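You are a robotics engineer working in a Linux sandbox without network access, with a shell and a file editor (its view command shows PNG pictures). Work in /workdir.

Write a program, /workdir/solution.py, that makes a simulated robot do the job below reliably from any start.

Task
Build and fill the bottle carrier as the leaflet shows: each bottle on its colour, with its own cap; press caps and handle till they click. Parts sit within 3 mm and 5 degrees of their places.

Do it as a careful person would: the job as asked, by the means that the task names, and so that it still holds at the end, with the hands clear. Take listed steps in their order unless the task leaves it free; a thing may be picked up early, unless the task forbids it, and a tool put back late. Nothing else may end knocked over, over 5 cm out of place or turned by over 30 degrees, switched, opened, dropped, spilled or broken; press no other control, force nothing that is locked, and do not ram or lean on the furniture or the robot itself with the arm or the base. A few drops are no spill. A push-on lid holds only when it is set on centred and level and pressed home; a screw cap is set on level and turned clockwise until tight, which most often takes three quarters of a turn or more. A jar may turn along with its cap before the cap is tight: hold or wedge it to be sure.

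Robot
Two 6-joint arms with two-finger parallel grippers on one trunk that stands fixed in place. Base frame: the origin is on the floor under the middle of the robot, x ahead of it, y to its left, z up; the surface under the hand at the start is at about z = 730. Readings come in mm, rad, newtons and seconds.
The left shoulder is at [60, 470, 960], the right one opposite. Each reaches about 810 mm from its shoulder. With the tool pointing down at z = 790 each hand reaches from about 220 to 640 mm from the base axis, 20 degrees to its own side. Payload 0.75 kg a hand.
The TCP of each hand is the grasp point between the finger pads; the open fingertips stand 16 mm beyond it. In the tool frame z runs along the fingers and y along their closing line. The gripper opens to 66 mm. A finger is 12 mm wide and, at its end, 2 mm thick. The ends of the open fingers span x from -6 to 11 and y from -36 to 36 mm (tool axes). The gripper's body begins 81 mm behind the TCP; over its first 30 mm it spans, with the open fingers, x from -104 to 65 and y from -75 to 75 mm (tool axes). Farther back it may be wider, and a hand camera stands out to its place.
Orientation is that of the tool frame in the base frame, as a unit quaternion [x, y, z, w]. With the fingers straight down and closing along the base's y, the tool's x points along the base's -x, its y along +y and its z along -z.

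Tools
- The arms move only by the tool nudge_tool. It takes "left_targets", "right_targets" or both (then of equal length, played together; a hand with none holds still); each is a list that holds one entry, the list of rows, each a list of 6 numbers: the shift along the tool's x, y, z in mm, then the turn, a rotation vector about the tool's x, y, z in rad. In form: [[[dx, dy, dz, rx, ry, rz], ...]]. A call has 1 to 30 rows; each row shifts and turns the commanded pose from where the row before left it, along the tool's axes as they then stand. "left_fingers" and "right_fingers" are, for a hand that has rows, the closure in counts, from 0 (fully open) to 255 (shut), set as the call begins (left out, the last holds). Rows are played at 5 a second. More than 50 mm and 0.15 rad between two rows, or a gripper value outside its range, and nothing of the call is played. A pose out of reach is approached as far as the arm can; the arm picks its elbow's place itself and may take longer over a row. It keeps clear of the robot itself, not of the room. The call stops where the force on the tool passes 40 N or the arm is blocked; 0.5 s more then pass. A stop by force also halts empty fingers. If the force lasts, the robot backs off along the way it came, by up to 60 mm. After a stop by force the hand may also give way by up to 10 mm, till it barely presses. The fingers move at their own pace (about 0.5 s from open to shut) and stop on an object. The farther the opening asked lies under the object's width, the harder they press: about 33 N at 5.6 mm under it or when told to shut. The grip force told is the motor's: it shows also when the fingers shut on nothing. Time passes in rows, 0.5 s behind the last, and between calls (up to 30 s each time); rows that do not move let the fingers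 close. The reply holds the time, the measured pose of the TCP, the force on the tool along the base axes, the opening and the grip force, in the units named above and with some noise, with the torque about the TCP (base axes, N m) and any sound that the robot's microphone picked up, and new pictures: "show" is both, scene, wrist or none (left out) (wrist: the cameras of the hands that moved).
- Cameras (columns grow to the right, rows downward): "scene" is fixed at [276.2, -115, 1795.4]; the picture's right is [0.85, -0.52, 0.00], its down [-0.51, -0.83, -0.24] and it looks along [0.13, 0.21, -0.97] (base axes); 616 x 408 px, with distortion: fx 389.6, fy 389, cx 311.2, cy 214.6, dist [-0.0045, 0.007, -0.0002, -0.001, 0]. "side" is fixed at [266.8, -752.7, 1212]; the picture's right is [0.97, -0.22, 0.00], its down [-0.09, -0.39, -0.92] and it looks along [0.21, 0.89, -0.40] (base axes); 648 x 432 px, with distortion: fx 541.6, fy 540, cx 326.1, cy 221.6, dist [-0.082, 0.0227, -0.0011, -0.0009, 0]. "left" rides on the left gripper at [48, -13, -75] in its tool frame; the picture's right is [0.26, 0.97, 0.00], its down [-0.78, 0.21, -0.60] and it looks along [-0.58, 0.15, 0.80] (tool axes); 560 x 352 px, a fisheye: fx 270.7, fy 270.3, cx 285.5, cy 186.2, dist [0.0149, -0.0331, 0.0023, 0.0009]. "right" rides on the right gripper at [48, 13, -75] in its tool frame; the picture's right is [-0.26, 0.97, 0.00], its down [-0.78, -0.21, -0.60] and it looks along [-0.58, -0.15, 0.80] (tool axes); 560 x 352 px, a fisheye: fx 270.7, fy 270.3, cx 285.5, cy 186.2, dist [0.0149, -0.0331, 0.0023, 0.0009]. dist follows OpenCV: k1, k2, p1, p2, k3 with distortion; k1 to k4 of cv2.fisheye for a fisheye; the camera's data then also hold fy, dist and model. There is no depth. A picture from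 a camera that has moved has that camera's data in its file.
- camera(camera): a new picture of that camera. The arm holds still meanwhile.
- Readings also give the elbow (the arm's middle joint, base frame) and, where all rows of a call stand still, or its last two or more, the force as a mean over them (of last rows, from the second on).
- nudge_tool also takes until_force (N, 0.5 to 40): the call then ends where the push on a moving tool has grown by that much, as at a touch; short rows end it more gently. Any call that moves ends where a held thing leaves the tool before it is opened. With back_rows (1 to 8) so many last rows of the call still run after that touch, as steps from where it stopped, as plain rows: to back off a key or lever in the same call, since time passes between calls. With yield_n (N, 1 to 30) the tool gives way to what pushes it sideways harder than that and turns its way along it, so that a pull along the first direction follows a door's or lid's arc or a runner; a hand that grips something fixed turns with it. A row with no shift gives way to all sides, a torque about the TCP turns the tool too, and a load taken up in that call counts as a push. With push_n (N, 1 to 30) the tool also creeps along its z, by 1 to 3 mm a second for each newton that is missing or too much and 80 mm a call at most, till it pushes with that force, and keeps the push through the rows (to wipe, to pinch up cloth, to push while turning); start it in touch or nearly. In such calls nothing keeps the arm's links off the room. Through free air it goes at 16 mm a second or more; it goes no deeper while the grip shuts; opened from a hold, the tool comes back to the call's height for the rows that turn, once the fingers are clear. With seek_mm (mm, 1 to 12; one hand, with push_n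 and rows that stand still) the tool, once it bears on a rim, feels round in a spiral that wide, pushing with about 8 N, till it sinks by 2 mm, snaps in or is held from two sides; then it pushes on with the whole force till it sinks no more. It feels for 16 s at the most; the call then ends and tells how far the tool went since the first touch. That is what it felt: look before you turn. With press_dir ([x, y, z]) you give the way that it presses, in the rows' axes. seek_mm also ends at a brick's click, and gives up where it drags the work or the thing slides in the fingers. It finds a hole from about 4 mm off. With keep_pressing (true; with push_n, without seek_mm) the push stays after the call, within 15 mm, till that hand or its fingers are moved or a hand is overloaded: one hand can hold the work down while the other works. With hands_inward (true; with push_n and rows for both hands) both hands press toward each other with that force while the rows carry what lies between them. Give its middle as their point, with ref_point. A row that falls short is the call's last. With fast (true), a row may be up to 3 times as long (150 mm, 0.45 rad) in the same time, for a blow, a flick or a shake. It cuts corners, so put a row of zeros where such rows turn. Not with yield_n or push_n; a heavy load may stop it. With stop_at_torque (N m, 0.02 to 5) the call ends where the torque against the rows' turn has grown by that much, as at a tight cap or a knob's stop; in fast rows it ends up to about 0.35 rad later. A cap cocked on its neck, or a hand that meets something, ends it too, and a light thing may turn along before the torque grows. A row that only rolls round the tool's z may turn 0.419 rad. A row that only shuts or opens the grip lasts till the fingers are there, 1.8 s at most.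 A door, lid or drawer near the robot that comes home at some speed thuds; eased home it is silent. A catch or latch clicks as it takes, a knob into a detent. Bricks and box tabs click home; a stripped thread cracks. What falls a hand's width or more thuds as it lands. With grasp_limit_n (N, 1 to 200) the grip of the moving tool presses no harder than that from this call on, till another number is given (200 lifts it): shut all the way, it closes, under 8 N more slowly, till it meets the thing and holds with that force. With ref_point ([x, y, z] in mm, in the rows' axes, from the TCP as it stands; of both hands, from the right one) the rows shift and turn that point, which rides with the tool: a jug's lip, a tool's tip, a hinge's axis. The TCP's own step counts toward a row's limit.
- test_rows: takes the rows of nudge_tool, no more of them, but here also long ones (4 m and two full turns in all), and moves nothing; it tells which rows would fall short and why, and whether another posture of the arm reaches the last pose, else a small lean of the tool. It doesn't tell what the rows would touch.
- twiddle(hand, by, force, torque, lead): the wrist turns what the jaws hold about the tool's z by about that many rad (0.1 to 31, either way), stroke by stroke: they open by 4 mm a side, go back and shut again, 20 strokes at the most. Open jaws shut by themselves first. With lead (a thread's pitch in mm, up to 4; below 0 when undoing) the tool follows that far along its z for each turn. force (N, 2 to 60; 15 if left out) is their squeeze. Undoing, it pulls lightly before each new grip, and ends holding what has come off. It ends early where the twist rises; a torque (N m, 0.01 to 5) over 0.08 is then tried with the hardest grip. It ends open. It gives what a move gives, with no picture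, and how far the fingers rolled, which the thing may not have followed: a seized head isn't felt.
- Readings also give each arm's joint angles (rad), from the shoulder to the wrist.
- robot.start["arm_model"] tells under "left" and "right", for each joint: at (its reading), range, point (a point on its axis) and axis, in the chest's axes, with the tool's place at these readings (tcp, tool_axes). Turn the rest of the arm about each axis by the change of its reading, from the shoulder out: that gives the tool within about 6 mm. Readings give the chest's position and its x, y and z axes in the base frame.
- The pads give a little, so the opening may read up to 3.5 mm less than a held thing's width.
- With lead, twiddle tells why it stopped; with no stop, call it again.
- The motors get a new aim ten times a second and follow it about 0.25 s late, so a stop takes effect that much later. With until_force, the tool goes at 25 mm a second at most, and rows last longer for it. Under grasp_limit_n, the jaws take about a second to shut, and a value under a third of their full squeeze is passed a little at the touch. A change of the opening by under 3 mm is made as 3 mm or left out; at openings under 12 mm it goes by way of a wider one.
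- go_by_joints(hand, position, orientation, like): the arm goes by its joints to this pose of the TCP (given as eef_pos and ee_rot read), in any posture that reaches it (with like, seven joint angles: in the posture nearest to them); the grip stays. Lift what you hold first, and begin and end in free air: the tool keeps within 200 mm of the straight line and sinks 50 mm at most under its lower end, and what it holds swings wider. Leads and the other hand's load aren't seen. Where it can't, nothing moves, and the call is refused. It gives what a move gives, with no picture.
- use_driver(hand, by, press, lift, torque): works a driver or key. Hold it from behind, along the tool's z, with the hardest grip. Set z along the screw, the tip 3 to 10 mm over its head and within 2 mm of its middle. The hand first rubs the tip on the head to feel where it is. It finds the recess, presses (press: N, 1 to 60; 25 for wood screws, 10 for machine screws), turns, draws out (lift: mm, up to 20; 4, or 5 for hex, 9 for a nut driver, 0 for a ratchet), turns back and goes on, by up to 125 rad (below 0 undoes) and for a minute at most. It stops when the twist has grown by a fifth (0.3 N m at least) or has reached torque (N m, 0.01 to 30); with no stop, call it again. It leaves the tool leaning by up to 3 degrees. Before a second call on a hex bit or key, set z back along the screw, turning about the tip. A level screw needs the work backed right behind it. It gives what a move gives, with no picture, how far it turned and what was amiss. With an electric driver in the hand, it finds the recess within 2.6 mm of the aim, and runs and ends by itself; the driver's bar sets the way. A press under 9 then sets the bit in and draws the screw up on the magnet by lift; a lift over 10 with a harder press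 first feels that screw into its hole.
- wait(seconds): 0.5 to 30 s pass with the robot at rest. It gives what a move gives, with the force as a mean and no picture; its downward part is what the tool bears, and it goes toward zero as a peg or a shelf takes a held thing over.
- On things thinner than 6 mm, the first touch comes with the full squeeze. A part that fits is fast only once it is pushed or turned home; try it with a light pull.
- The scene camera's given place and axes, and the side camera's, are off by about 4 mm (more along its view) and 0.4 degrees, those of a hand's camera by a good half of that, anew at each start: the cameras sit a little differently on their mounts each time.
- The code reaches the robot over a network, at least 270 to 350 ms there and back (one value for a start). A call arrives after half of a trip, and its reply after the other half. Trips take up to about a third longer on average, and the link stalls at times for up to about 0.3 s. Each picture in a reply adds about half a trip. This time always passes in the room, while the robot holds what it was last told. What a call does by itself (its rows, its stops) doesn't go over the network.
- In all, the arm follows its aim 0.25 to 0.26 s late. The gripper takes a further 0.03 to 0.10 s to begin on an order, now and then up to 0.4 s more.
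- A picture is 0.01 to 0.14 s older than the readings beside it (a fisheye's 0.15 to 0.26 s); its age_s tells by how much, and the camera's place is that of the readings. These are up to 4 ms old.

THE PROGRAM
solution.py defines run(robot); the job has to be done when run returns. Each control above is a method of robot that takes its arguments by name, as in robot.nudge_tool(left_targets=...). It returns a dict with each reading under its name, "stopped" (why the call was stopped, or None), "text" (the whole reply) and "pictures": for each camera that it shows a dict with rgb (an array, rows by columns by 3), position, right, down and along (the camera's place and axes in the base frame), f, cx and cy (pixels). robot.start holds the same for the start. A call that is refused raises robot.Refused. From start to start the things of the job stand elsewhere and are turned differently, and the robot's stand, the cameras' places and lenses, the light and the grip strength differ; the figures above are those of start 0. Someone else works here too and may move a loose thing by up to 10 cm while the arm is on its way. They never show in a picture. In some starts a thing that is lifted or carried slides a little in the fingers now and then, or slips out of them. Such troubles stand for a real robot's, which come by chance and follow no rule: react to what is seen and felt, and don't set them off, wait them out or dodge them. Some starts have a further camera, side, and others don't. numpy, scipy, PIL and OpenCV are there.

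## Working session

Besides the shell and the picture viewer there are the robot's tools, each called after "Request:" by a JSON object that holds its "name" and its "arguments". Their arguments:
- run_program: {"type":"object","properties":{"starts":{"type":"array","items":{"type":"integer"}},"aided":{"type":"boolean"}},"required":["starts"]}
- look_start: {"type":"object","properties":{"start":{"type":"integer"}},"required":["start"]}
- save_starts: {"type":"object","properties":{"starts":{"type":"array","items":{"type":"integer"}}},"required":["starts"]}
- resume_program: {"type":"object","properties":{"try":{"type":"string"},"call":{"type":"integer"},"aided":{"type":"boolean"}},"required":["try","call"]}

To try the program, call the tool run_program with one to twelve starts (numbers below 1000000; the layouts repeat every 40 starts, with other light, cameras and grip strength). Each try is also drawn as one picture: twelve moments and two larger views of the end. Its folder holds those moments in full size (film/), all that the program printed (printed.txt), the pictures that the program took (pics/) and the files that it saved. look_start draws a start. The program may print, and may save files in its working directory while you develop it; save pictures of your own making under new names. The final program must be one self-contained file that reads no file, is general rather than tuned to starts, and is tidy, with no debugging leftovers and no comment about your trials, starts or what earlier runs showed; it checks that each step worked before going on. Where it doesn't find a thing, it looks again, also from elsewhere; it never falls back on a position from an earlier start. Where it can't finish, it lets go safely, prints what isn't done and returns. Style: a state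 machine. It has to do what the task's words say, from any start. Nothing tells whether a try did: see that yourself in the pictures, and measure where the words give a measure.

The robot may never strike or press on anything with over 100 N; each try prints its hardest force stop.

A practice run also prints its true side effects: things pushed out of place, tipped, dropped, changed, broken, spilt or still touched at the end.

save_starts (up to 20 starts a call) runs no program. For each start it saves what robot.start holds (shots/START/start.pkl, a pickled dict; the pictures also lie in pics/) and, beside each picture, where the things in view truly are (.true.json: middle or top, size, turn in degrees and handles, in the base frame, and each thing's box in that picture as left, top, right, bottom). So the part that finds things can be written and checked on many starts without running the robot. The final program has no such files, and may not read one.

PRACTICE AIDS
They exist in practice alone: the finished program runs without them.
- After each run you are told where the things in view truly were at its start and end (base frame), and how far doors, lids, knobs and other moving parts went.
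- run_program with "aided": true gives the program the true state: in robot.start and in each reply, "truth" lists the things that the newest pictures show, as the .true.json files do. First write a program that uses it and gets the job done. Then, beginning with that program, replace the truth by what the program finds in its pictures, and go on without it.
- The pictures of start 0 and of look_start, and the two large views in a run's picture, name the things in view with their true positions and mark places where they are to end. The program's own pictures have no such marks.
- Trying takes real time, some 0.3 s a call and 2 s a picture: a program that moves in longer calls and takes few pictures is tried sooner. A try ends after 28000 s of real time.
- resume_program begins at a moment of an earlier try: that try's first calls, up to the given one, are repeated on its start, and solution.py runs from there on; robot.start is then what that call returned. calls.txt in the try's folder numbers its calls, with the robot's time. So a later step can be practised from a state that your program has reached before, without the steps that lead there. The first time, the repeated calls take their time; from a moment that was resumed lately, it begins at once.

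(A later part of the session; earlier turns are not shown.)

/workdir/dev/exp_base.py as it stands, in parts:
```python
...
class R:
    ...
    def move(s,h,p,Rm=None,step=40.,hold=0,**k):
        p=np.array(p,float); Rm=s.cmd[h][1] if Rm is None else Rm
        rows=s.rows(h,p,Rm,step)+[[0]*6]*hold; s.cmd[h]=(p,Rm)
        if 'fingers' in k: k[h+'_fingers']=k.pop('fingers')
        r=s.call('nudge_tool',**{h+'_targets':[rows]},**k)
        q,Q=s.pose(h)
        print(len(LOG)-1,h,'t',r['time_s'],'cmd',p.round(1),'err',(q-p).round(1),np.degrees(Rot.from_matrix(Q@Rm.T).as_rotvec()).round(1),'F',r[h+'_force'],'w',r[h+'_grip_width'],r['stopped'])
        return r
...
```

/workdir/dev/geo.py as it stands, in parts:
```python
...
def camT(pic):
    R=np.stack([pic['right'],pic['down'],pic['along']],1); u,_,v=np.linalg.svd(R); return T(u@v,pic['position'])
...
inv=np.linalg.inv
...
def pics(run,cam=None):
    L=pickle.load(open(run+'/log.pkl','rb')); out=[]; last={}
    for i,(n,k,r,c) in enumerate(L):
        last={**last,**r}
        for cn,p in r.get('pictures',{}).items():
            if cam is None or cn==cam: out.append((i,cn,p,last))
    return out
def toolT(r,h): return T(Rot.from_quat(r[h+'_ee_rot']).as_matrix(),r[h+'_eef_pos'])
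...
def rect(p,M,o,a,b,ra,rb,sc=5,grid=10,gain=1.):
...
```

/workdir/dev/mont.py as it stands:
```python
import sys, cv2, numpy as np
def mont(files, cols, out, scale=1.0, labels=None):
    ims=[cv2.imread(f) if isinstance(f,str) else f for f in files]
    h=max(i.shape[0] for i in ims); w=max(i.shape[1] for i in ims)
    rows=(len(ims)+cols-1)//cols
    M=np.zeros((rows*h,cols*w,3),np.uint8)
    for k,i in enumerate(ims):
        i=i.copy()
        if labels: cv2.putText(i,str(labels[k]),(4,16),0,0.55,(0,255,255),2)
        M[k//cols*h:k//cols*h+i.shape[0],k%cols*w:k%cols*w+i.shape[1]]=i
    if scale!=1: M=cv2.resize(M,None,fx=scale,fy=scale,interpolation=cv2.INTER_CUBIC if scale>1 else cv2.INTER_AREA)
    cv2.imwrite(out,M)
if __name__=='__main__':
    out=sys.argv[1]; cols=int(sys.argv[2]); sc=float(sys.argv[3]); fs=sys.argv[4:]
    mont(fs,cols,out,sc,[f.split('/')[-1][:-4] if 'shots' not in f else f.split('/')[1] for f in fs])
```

View /workdir/view/a.png

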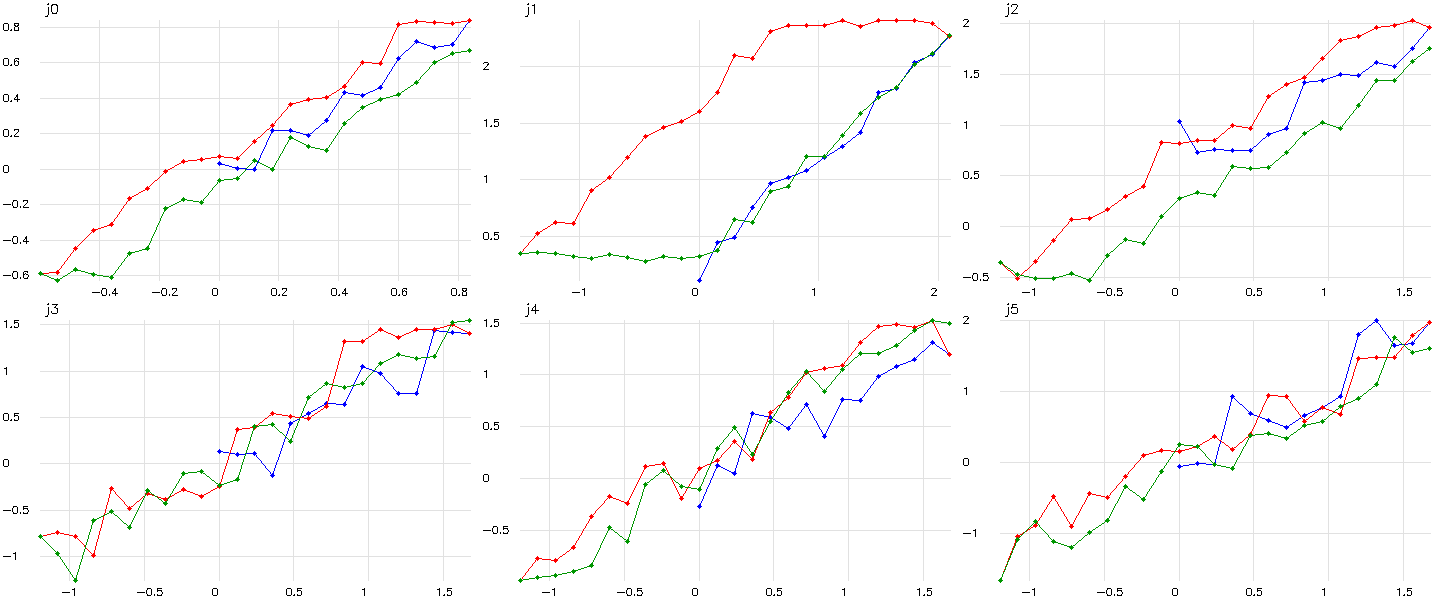

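```bash
cd /workdir
python3 - <<'E'
import sys; sys.path.insert(0,'dev')
from geo import *
from mont import mont
X,Y,Z=np.eye(3)
ims=[]
for s in (3,12):
    p=pickle.load(open(f'shots/{s}/start.pkl','rb'))['pictures']['scene']
    ims.append(rect(p,camT(p),[0,0,730],-Y,X,(-750,550),(100,900),.75,50))
A={(i,c):(p,r) for i,c,p,r in pics('runs/004_start0')}
g=[]
for k,ax in (((23,'side'),0),((27,'side'),1)):
    p,r=A[k]; tool=toolT(r,'right'); tool[:3,:3]=Rot.from_rotvec(np.radians([-.5,-1,4.8])).as_matrix()@tool[:3,:3]
    g.append(rect(p,inv(tool)@camT(p),[0,0,0],[X,Y][ax],-Z,(-140,120),(-30,270),2,20,2.2))
cv2.imwrite('view/a.png',np.hstack([np.vstack(ims),np.vstack(g)]))
E
```

```text
(no output)
```

View /workdir/view/a.png

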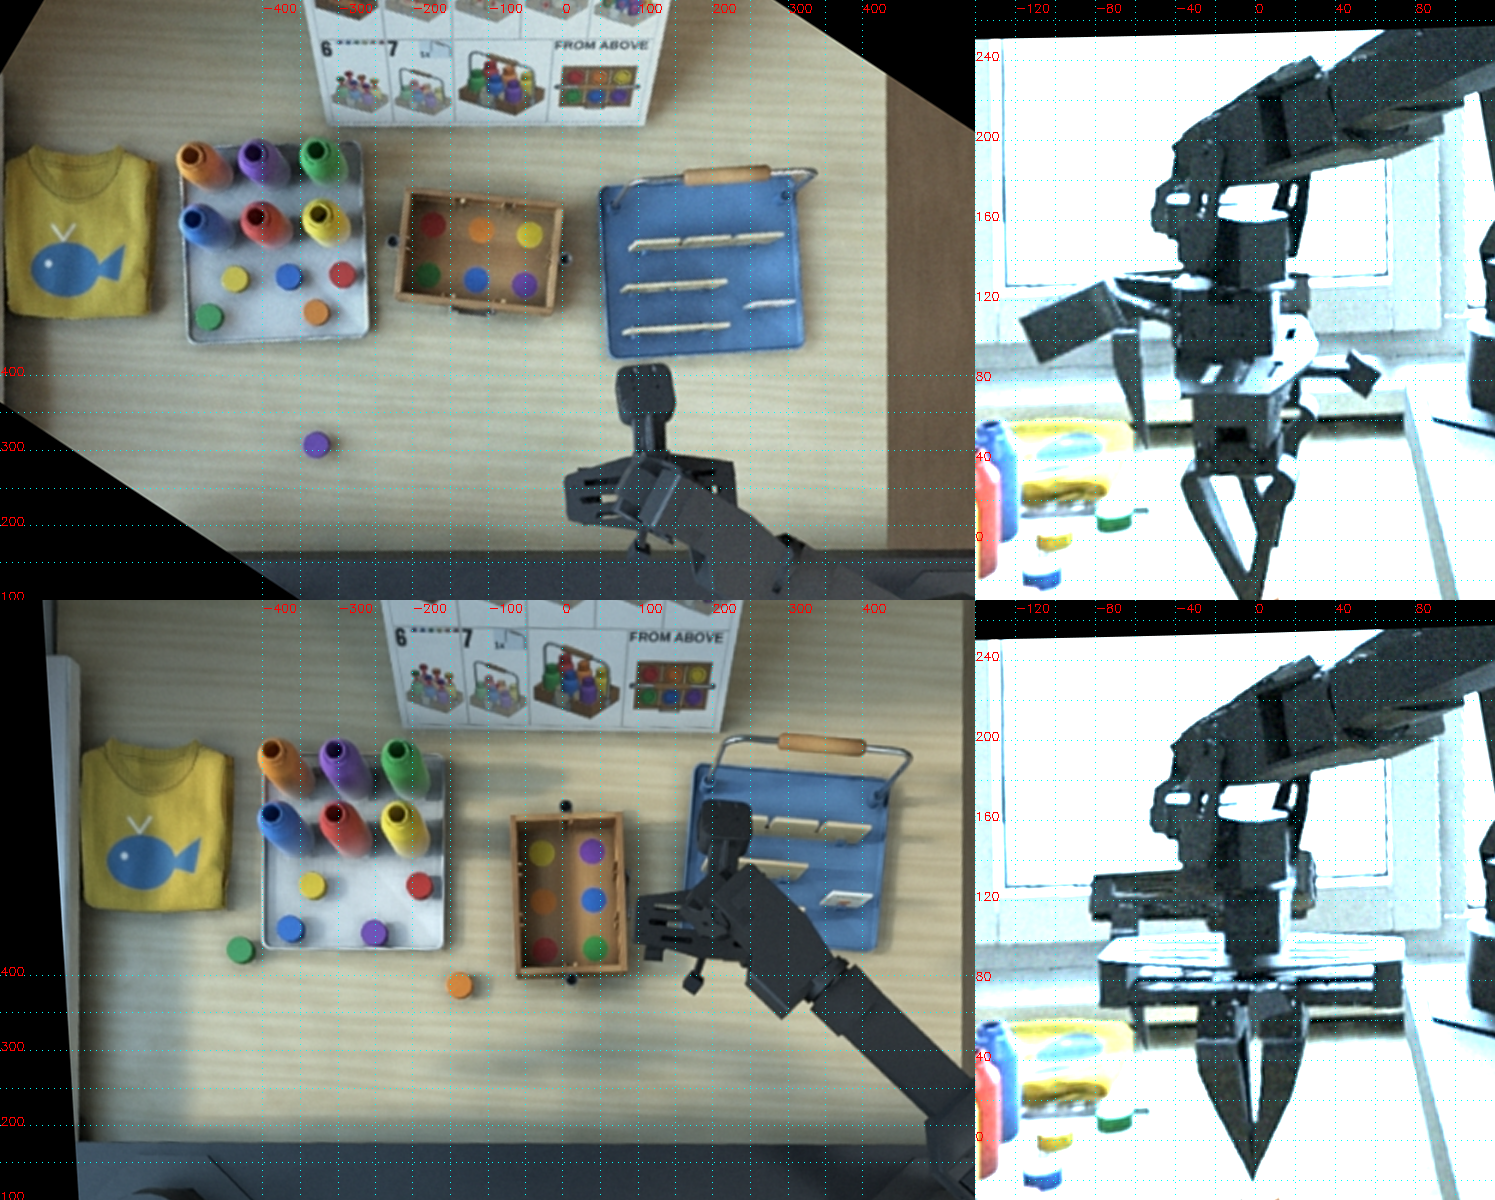

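```bash
cd /workdir; ls; ls dev runs; cat dev/exp_base.py; cat dev/geo.py
```

```text
dev
pics
runs
shots
solution.py
start0
view
dev:
e2.py
e3.py
e4.py
err5.pkl
exp_base.py
geo.py
m1.py
m2.py
m3.py
m4.py
m5.py
m6.py
mont.py
plot.py
poses1.pkl
poses2.pkl
poses4.pkl

runs:
003_start0
004_start0
005_start0
005_start3
005_start4
006_start0
import numpy as np, pickle, os, time, sys
from scipy.spatial.transform import Rotation as Rot
LOG=[]
def down(yaw=0.,pitch=0.,roll=0.):
    return Rot.from_euler('z',yaw,degrees=True).as_matrix()@np.diag([-1.,1,-1])@Rot.from_euler('yx',[pitch,roll],degrees=True).as_matrix()
class R:
    def __init__(s,robot):
        s.r=robot; s.last=dict(robot.start); s.cmd={h:s.pose(h) for h in('left','right')}
        LOG.append(('start',None,robot.start,dict(s.cmd)))
    def pose(s,h):
        return np.array(s.last[h+'_eef_pos'],float),Rot.from_quat(s.last[h+'_ee_rot']).as_matrix()
    def call(s,name,**k):
        r=getattr(s.r,name)(**k); s.last.update(r); LOG.append((name,k,r,dict(s.cmd))); return r
    def rows(s,h,p,Rm,step=40.,astep=.12):
        p0,R0=s.cmd[h]; rv=Rot.from_matrix(R0.T@Rm).as_rotvec()
        n=int(max(1,np.ceil(np.linalg.norm(p-p0)/step),np.ceil(np.linalg.norm(rv)/astep)))
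        out=[]
        for i in range(n):
            Ri=R0@Rot.from_rotvec(rv*i/n).as_matrix()
            out.append([*(Ri.T@(p-p0)/n),*(rv/n)])
        return [[float(x) for x in r] for r in out]
    def move(s,h,p,Rm=None,step=40.,hold=0,**k):
        p=np.array(p,float); Rm=s.cmd[h][1] if Rm is None else Rm
        rows=s.rows(h,p,Rm,step)+[[0]*6]*hold; s.cmd[h]=(p,Rm)
        if 'fingers' in k: k[h+'_fingers']=k.pop('fingers')
        r=s.call('nudge_tool',**{h+'_targets':[rows]},**k)
        q,Q=s.pose(h)
        print(len(LOG)-1,h,'t',r['time_s'],'cmd',p.round(1),'err',(q-p).round(1),np.degrees(Rot.from_matrix(Q@Rm.T).as_rotvec()).round(1),'F',r[h+'_force'],'w',r[h+'_grip_width'],r['stopped'])
        return r
    def cam(s,c): return s.call('camera',camera=c)
def save():
    pickle.dump(LOG,open('log.pkl','wb'))
SH={'left':np.array([60.,470,960]),'right':np.array([60.,-470,960])}
def Rz(a): c,s=np.cos(a),np.sin(a); return np.array([[c,-s,0],[s,c,0],[0,0,1.]])
def Ry(a): c,s=np.cos(a),np.sin(a); return np.array([[c,0,s],[0,1.,0],[-s,0,c]])
def Rx(a): c,s=np.cos(a),np.sin(a); return np.array([[1.,0,0],[0,c,-s],[0,s,c]])
def fk(h,q):
    s=-1 if h=='left' else 1
    q=[q[0],q[1],*q[-4:]]
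    A=Rz(s*q[0])@Ry(q[1]); p=SH[h]+A@[59.5,0,300]; A=A@Ry(q[2])@Rz(s*q[3]); p=p+A@[0,0,300]; A=A@Ry(q[4])@Rz(s*q[5])
    return p+A@[0,0,199.8],A
def ik(h,p,Rm):
    s=-1 if h=='left' else 1
    w=np.array(p)-199.8*Rm[:,2]-SH[h]; d=np.linalg.norm(w); L1=np.hypot(59.5,300); a0=np.arctan2(59.5,300)
    if d>L1+300: return None,d
    q0=np.arctan2(w[1],w[0]); e=np.arccos((d*d-L1*L1-300*300)/(2*L1*300))
    q1=np.arctan2(np.hypot(w[0],w[1]),w[2])-np.arctan2(300*np.sin(e),L1+300*np.cos(e))-a0; q3=e+a0
    M=(Rz(q0)@Ry(q1+q3)).T@Rm
    q5=np.arccos(np.clip(M[2,2],-1,1)); q4=np.arctan2(M[1,2],M[0,2]); q6=np.arctan2(M[2,1],-M[2,0])
    return np.array([s*q0,q1,0,q3,s*q4,q5,s*q6]),d
CAMP={'left':np.array([48.,-13,-75]),'right':np.array([48.,13,-75])}
def lookpose(h,cam,yaw,pitch):
    Rm=down(yaw,pitch); return np.array(cam,float)-Rm@CAMP[h],Rm
import numpy as np, cv2, pickle, json
from scipy.spatial.transform import Rotation as Rot
from scipy.optimize import least_squares
np.set_printoptions(suppress=True,precision=2,linewidth=200)
def proj(pic,Pc):
    Pc=np.asarray(Pc,float); x,y,z=Pc[...,0],Pc[...,1],Pc[...,2]; k=pic['dist']
    if pic['model']=='fisheye':
        r=np.hypot(x,y)+1e-12; t=np.arctan2(r,z); t2=t*t
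        s=t*(1+t2*(k[0]+t2*(k[1]+t2*(k[2]+t2*k[3]))))/r; a,b=x*s,y*s
    else:
        a,b=x/z,y/z; r2=a*a+b*b; s=1+r2*(k[0]+r2*(k[1]+r2*k[4]))
        a,b=a*s+2*k[2]*a*b+k[3]*(r2+2*a*a),b*s+k[2]*(r2+2*b*b)+2*k[3]*a*b
    return np.stack([pic['f']*a+pic['cx'],pic['fy']*b+pic['cy']],-1)
def rays(pic,uv):
    uv=np.asarray(uv,float); a=(uv[...,0]-pic['cx'])/pic['f']; b=(uv[...,1]-pic['cy'])/pic['fy']; k=pic['dist']
    if pic['model']=='fisheye':
        d=np.hypot(a,b)+1e-12; t=d.copy()
        for _ in range(12):
            t2=t*t; t=d/(1+t2*(k[0]+t2*(k[1]+t2*(k[2]+t2*k[3]))))
        return np.stack([a/d*np.sin(t),b/d*np.sin(t),np.cos(t)],-1)
    x,y=a,b
    for _ in range(10):
        r2=x*x+y*y; s=1+r2*(k[0]+r2*(k[1]+r2*k[4]))
        x,y=(a-2*k[2]*x*y-k[3]*(r2+2*x*x))/s,(b-k[2]*(r2+2*y*y)-2*k[3]*x*y)/s
    v=np.stack([x,y,np.ones_like(x)],-1); return v/np.linalg.norm(v,axis=-1,keepdims=True)
def T(R=np.eye(3),p=(0,0,0)):
    M=np.eye(4); M[:3,:3]=R; M[:3,3]=p; return M
def camT(pic):
    R=np.stack([pic['right'],pic['down'],pic['along']],1); u,_,v=np.linalg.svd(R); return T(u@v,pic['position'])
def ap(M,P): return np.asarray(P,float)@M[:3,:3].T+M[:3,3]
def ex(x): return T(Rot.from_rotvec(x[3:]).as_matrix(),x[:3])
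def lg(M): return np.r_[M[:3,3],Rot.from_matrix(M[:3,:3]).as_rotvec()]
inv=np.linalg.inv
def RZ(d): return Rot.from_euler('z',d,degrees=True).as_matrix()
def pics(run,cam=None):
    L=pickle.load(open(run+'/log.pkl','rb')); out=[]; last={}
    for i,(n,k,r,c) in enumerate(L):
        last={**last,**r}
        for cn,p in r.get('pictures',{}).items():
            if cam is None or cn==cam: out.append((i,cn,p,last))
    return out
def toolT(r,h): return T(Rot.from_quat(r[h+'_ee_rot']).as_matrix(),r[h+'_eef_pos'])
def seg(a,b,step=4.,trim=1.5):
    a=np.array(a,float);b=np.array(b,float);L=np.linalg.norm(b-a);d=(b-a)/L
    n=max(1,int(round((L-2*trim)/step))) if step>0 else -int(step); t=trim+(np.arange(n)+.5)*(L-2*trim)/n
    return a+t[:,None]*d,np.tile(d,(n,1))
def circ(c,r,n=24,a0=0,a1=360):
    t=np.radians(a0+(np.arange(n)+.5)*(a1-a0)/n); z=0*t
    return np.array(c,float)+r*np.stack([np.cos(t),np.sin(t),z],1),np.stack([-np.sin(t),np.cos(t),z],1)
def hit_boxes(o,P,boxes,eps=.3):
    d=P-o; d=np.where(abs(d)<1e-9,1e-9,d); hid=np.zeros(len(P),bool)
    for lo,hi in boxes:
        t0=(np.array(lo)+eps-o)/d; t1=(np.array(hi)-eps-o)/d
        a=np.minimum(t0,t1).max(1); b=np.maximum(t0,t1).min(1); hid|=(a<b)&(a<1)&(b>0)
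    return hid
def prep(p):
    if 'f32' not in p: p['f32']=cv2.GaussianBlur(p['rgb'].astype(np.float32),(0,0),.6)
    return p['f32']
def search(p,uv,tn,rng,half=2):
    im=prep(p); n=np.stack([-tn[:,1],tn[:,0]],1); t=np.arange(-rng-1,rng+1.01,.5); w=np.arange(-half,half+1)
    xy=(uv[:,None,None]+t[None,:,None,None]*n[:,None,None]+w[None,None,:,None]*tn[:,None,None]).astype(np.float32)
    S=cv2.remap(im,xy[...,0].reshape(len(uv),-1),xy[...,1].reshape(len(uv),-1),cv2.INTER_CUBIC).reshape(len(uv),len(t),len(w),3).mean(2)
    g=np.linalg.norm(S[:,2:]-S[:,:-2],axis=2); t=t[1:-1]
    pk=(g[:,1:-1]>=g[:,:-2])&(g[:,1:-1]>g[:,2:]); sc=np.where(pk,g[:,1:-1]*np.exp(-.5*(t[1:-1]/rng*1.3)**2),0); j=sc.argmax(1)+1; k=np.arange(len(uv))
    a,b,c=g[k,j-1],g[k,j],g[k,j+1]; off=t[j]+.25*(a-c)/(a-2*b+c-1e-9)
    return uv+off[:,None]*n,n,np.where(sc.max(1)>0,b,0)
FM={}
def fingermask(p,h):
    if h not in FM:
        import glob
        A=np.stack([cv2.imread(f).astype(float).max(2) for f in glob.glob(f'/workdir/shots/*/pics/000_{h}.png')])
        m=(np.percentile(A,80,axis=0)<115).astype(np.uint8); m=cv2.morphologyEx(m,cv2.MORPH_CLOSE,np.ones((5,5))); FM[h]=cv2.dilate(m,np.ones((13,13)))>0
    return FM[h]
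def usable(p,uv,h):
    H,W=p['rgb'].shape[:2]; ok=(uv[:,0]>4)&(uv[:,0]<W-5)&(uv[:,1]>4)&(uv[:,1]<H-5)
    if h in('left','right'):
        q=np.clip(np.round(uv).astype(int),0,[W-1,H-1]); ok&=~fingermask(p,h)[q[:,1],q[:,0]]
    return ok
def shapefit(views,model,par,free,ranges=(6,4,2.5,1.5),fixpose=False,verbose=True):
    """views: [pic,hand,M(object<-camera)]; model(par,eye)->(dict name->(P,D)),boxes"""
    par=dict(par)
    for rng in ranges:
        obs=[]
        for p,h,M in views:
            E,B=model(par,M[:3,3]); P=np.vstack([e[0] for e in E.values()]); D=np.vstack([e[1] for e in E.values()]); Mi=inv(M)
            uv=proj(p,ap(Mi,P)); tn=proj(p,ap(Mi,P+.1*D))-uv; tn/=np.linalg.norm(tn,axis=1,keepdims=True)+1e-12
            ok=usable(p,uv,h)&~hit_boxes(M[:3,3],P,B); idx=np.where(ok)[0]
            q,n,g=search(p,uv[idx],tn[idx],rng); k=g>3; obs.append((idx[k],q[k],n[k],np.minimum(g[k]/12,1)))
        def res(x):
            pr={**par,**dict(zip(free,x))}; out=[]
            for j,((p,h,M),(idx,q,n,w)) in enumerate(zip(views,obs)):
                M2=M if fixpose else M@ex(x[len(free)+6*j:len(free)+6*j+6]*[1,1,1,.01,.01,.01])
                P=np.vstack([e[0] for e in model(pr,M2[:3,3])[0].values()])[idx]
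                out.append(((proj(p,ap(inv(M2),P))-q)*n).sum(1)*w)
            return np.r_[np.concatenate(out),(x[:len(free)]-x0[:len(free)])*.05,x[len(free):]*.02]
        x0=np.r_[[par[k] for k in free],np.zeros(0 if fixpose else 6*len(views))]
        s=least_squares(res,x0,loss='cauchy',f_scale=rng/5,max_nfev=12,diff_step=None)
        par.update(zip(free,s.x))
        if not fixpose:
            for j,v in enumerate(views): v[2]=v[2]@ex(s.x[len(free)+6*j:len(free)+6*j+6]*[1,1,1,.01,.01,.01])
    if verbose:
        sd=np.sqrt(np.diag(np.linalg.pinv(s.jac.T@s.jac)))*.3
        print('med',np.median(abs(s.fun)).round(3),{k:f'{par[k]:.2f}±{sd[i]:.2f}' for i,k in enumerate(free)})
    return par
def overlay(p,h,M,model,par,sc=3,crop=None,hide=True):
    E,B=model(par,M[:3,3]); P=np.vstack([e[0] for e in E.values()]); uv=proj(p,ap(inv(M),P))
    ok=(usable(p,uv,h)&~hit_boxes(M[:3,3],P,B)) if hide else np.ones(len(P),bool)
    im=cv2.resize(p['rgb'][...,::-1],None,fx=sc,fy=sc,interpolation=cv2.INTER_CUBIC)
    for u in (uv[ok]+.5)*sc-.5: cv2.circle(im,tuple(np.round(u*16).astype(int)),14,(255,255,0),-1,cv2.LINE_AA,4)
    if crop is not None: im=im[crop[1]*sc:crop[3]*sc,crop[0]*sc:crop[2]*sc]
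    return im
def rect(p,M,o,a,b,ra,rb,sc=5,grid=10,gain=1.):
    A,B=np.meshgrid(np.arange(ra[0],ra[1],1/sc),np.arange(rb[1],rb[0],-1/sc))
    uv=proj(p,ap(inv(M),np.array(o)+A[...,None]*np.array(a)+B[...,None]*np.array(b))).astype(np.float32)
    im=cv2.convertScaleAbs(cv2.remap(p['rgb'],uv[...,0],uv[...,1],cv2.INTER_CUBIC)[...,::-1].copy(),alpha=gain)
    for v in range(-400,401,grid):
        x=int(round((v-ra[0])*sc)); y=int(round((rb[1]-v)*sc))
        if 0<=x: im[::6,x:x+1]=(255,255,0)
        if 0<=y: im[y:y+1,::6]=(255,255,0)
        if v%(2*grid)==0: cv2.putText(im,str(v),(x,12),0,.4,(0,0,255)); cv2.putText(im,str(v),(0,y),0,.4,(0,0,255))
    return im
def truth(s):
    import glob
    Tt={}
    for f in glob.glob(f'/workdir/shots/{s}/pics/*.true.json'):
        for t in json.load(open(f))['things']: Tt[(t['name'],tuple(t['centre']))]=t
    return list(Tt.values())
def boxedges(E,name,lo,hi,step=5):
    lo=np.array(lo,float);hi=np.array(hi,float)
    for ax in range(3):
        for i in (0,1):
            for j in (0,1):
                a=lo.copy(); o=[k for k in range(3) if k!=ax]; a[o[0]]=(lo,hi)[i][o[0]]; a[o[1]]=(lo,hi)[j][o[1]]; b=a.copy(); b[ax]=hi[ax]
                L=hi[ax]-lo[ax]
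                E[name,ax,i,j]=seg(a,b,-max(1,int(round(L/20))*4),min(1.5,L/4))
def tube(P,D,r,eye):
    n=np.cross(D,P-eye); n/=np.linalg.norm(n,axis=1,keepdims=True); e=np.cross(n,D); e*=np.sign((e*(eye-P)).sum(1))[:,None]
    d=(e*(eye-P)).sum(1)[:,None]; c=r/d; s=np.sqrt(np.maximum(1-c*c,0))
    return np.vstack([P+r*(s*n+c*e),P+r*(-s*n+c*e)]),np.vstack([D,D])
def tensor(p,sig):
    im=prep(p); gx=cv2.Sobel(im,-1,1,0)/8; gy=cv2.Sobel(im,-1,0,1)/8
    a,b,c=(gx*gx).sum(2),(gx*gy).sum(2),(gy*gy).sum(2); m=a+c; k=1/(m+30)
    return cv2.GaussianBlur(np.stack([(a-c)*k,2*b*k],2),(0,0),sig)
def coarse(views,model,par,pivots,span=6,step=1.,sig=3):
    G=np.arange(-span,span+.01,step); rv=np.radians(np.stack(np.meshgrid(G,G,G),-1).reshape(-1,3)); Rs=Rot.from_rotvec(rv).as_matrix(); S=0
    for (p,h,M),c in zip(views,pivots):
        E,B=model(par,M[:3,3]); P=np.vstack([e[0] for e in E.values()]); D=np.vstack([e[1] for e in E.values()]); Mi=inv(M)
        uv=proj(p,ap(Mi,P)); tn=proj(p,ap(Mi,P+.1*D))-uv; tn/=np.linalg.norm(tn,axis=1,keepdims=True)+1e-12
        ok=np.where(usable(p,uv,h)&~hit_boxes(M[:3,3],P,B))[0][::2]; P=P[ok]; tn=tn[ok]; o=np.stack([tn[:,1]**2-tn[:,0]**2,-2*tn[:,0]*tn[:,1]],1)
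        U=proj(p,ap(Mi,np.einsum('kji,nj->kni',Rs,P-c)+c)).astype(np.float32)
        S=S+(cv2.remap(tensor(p,sig),U[...,0],U[...,1],cv2.INTER_LINEAR)*o).sum((1,2))
    k=S.argmax()
    for v,c in zip(views,pivots): v[2]=T(p=c)@T(Rs[k])@T(p=-c)@v[2]
    return np.degrees(rv[k])
```

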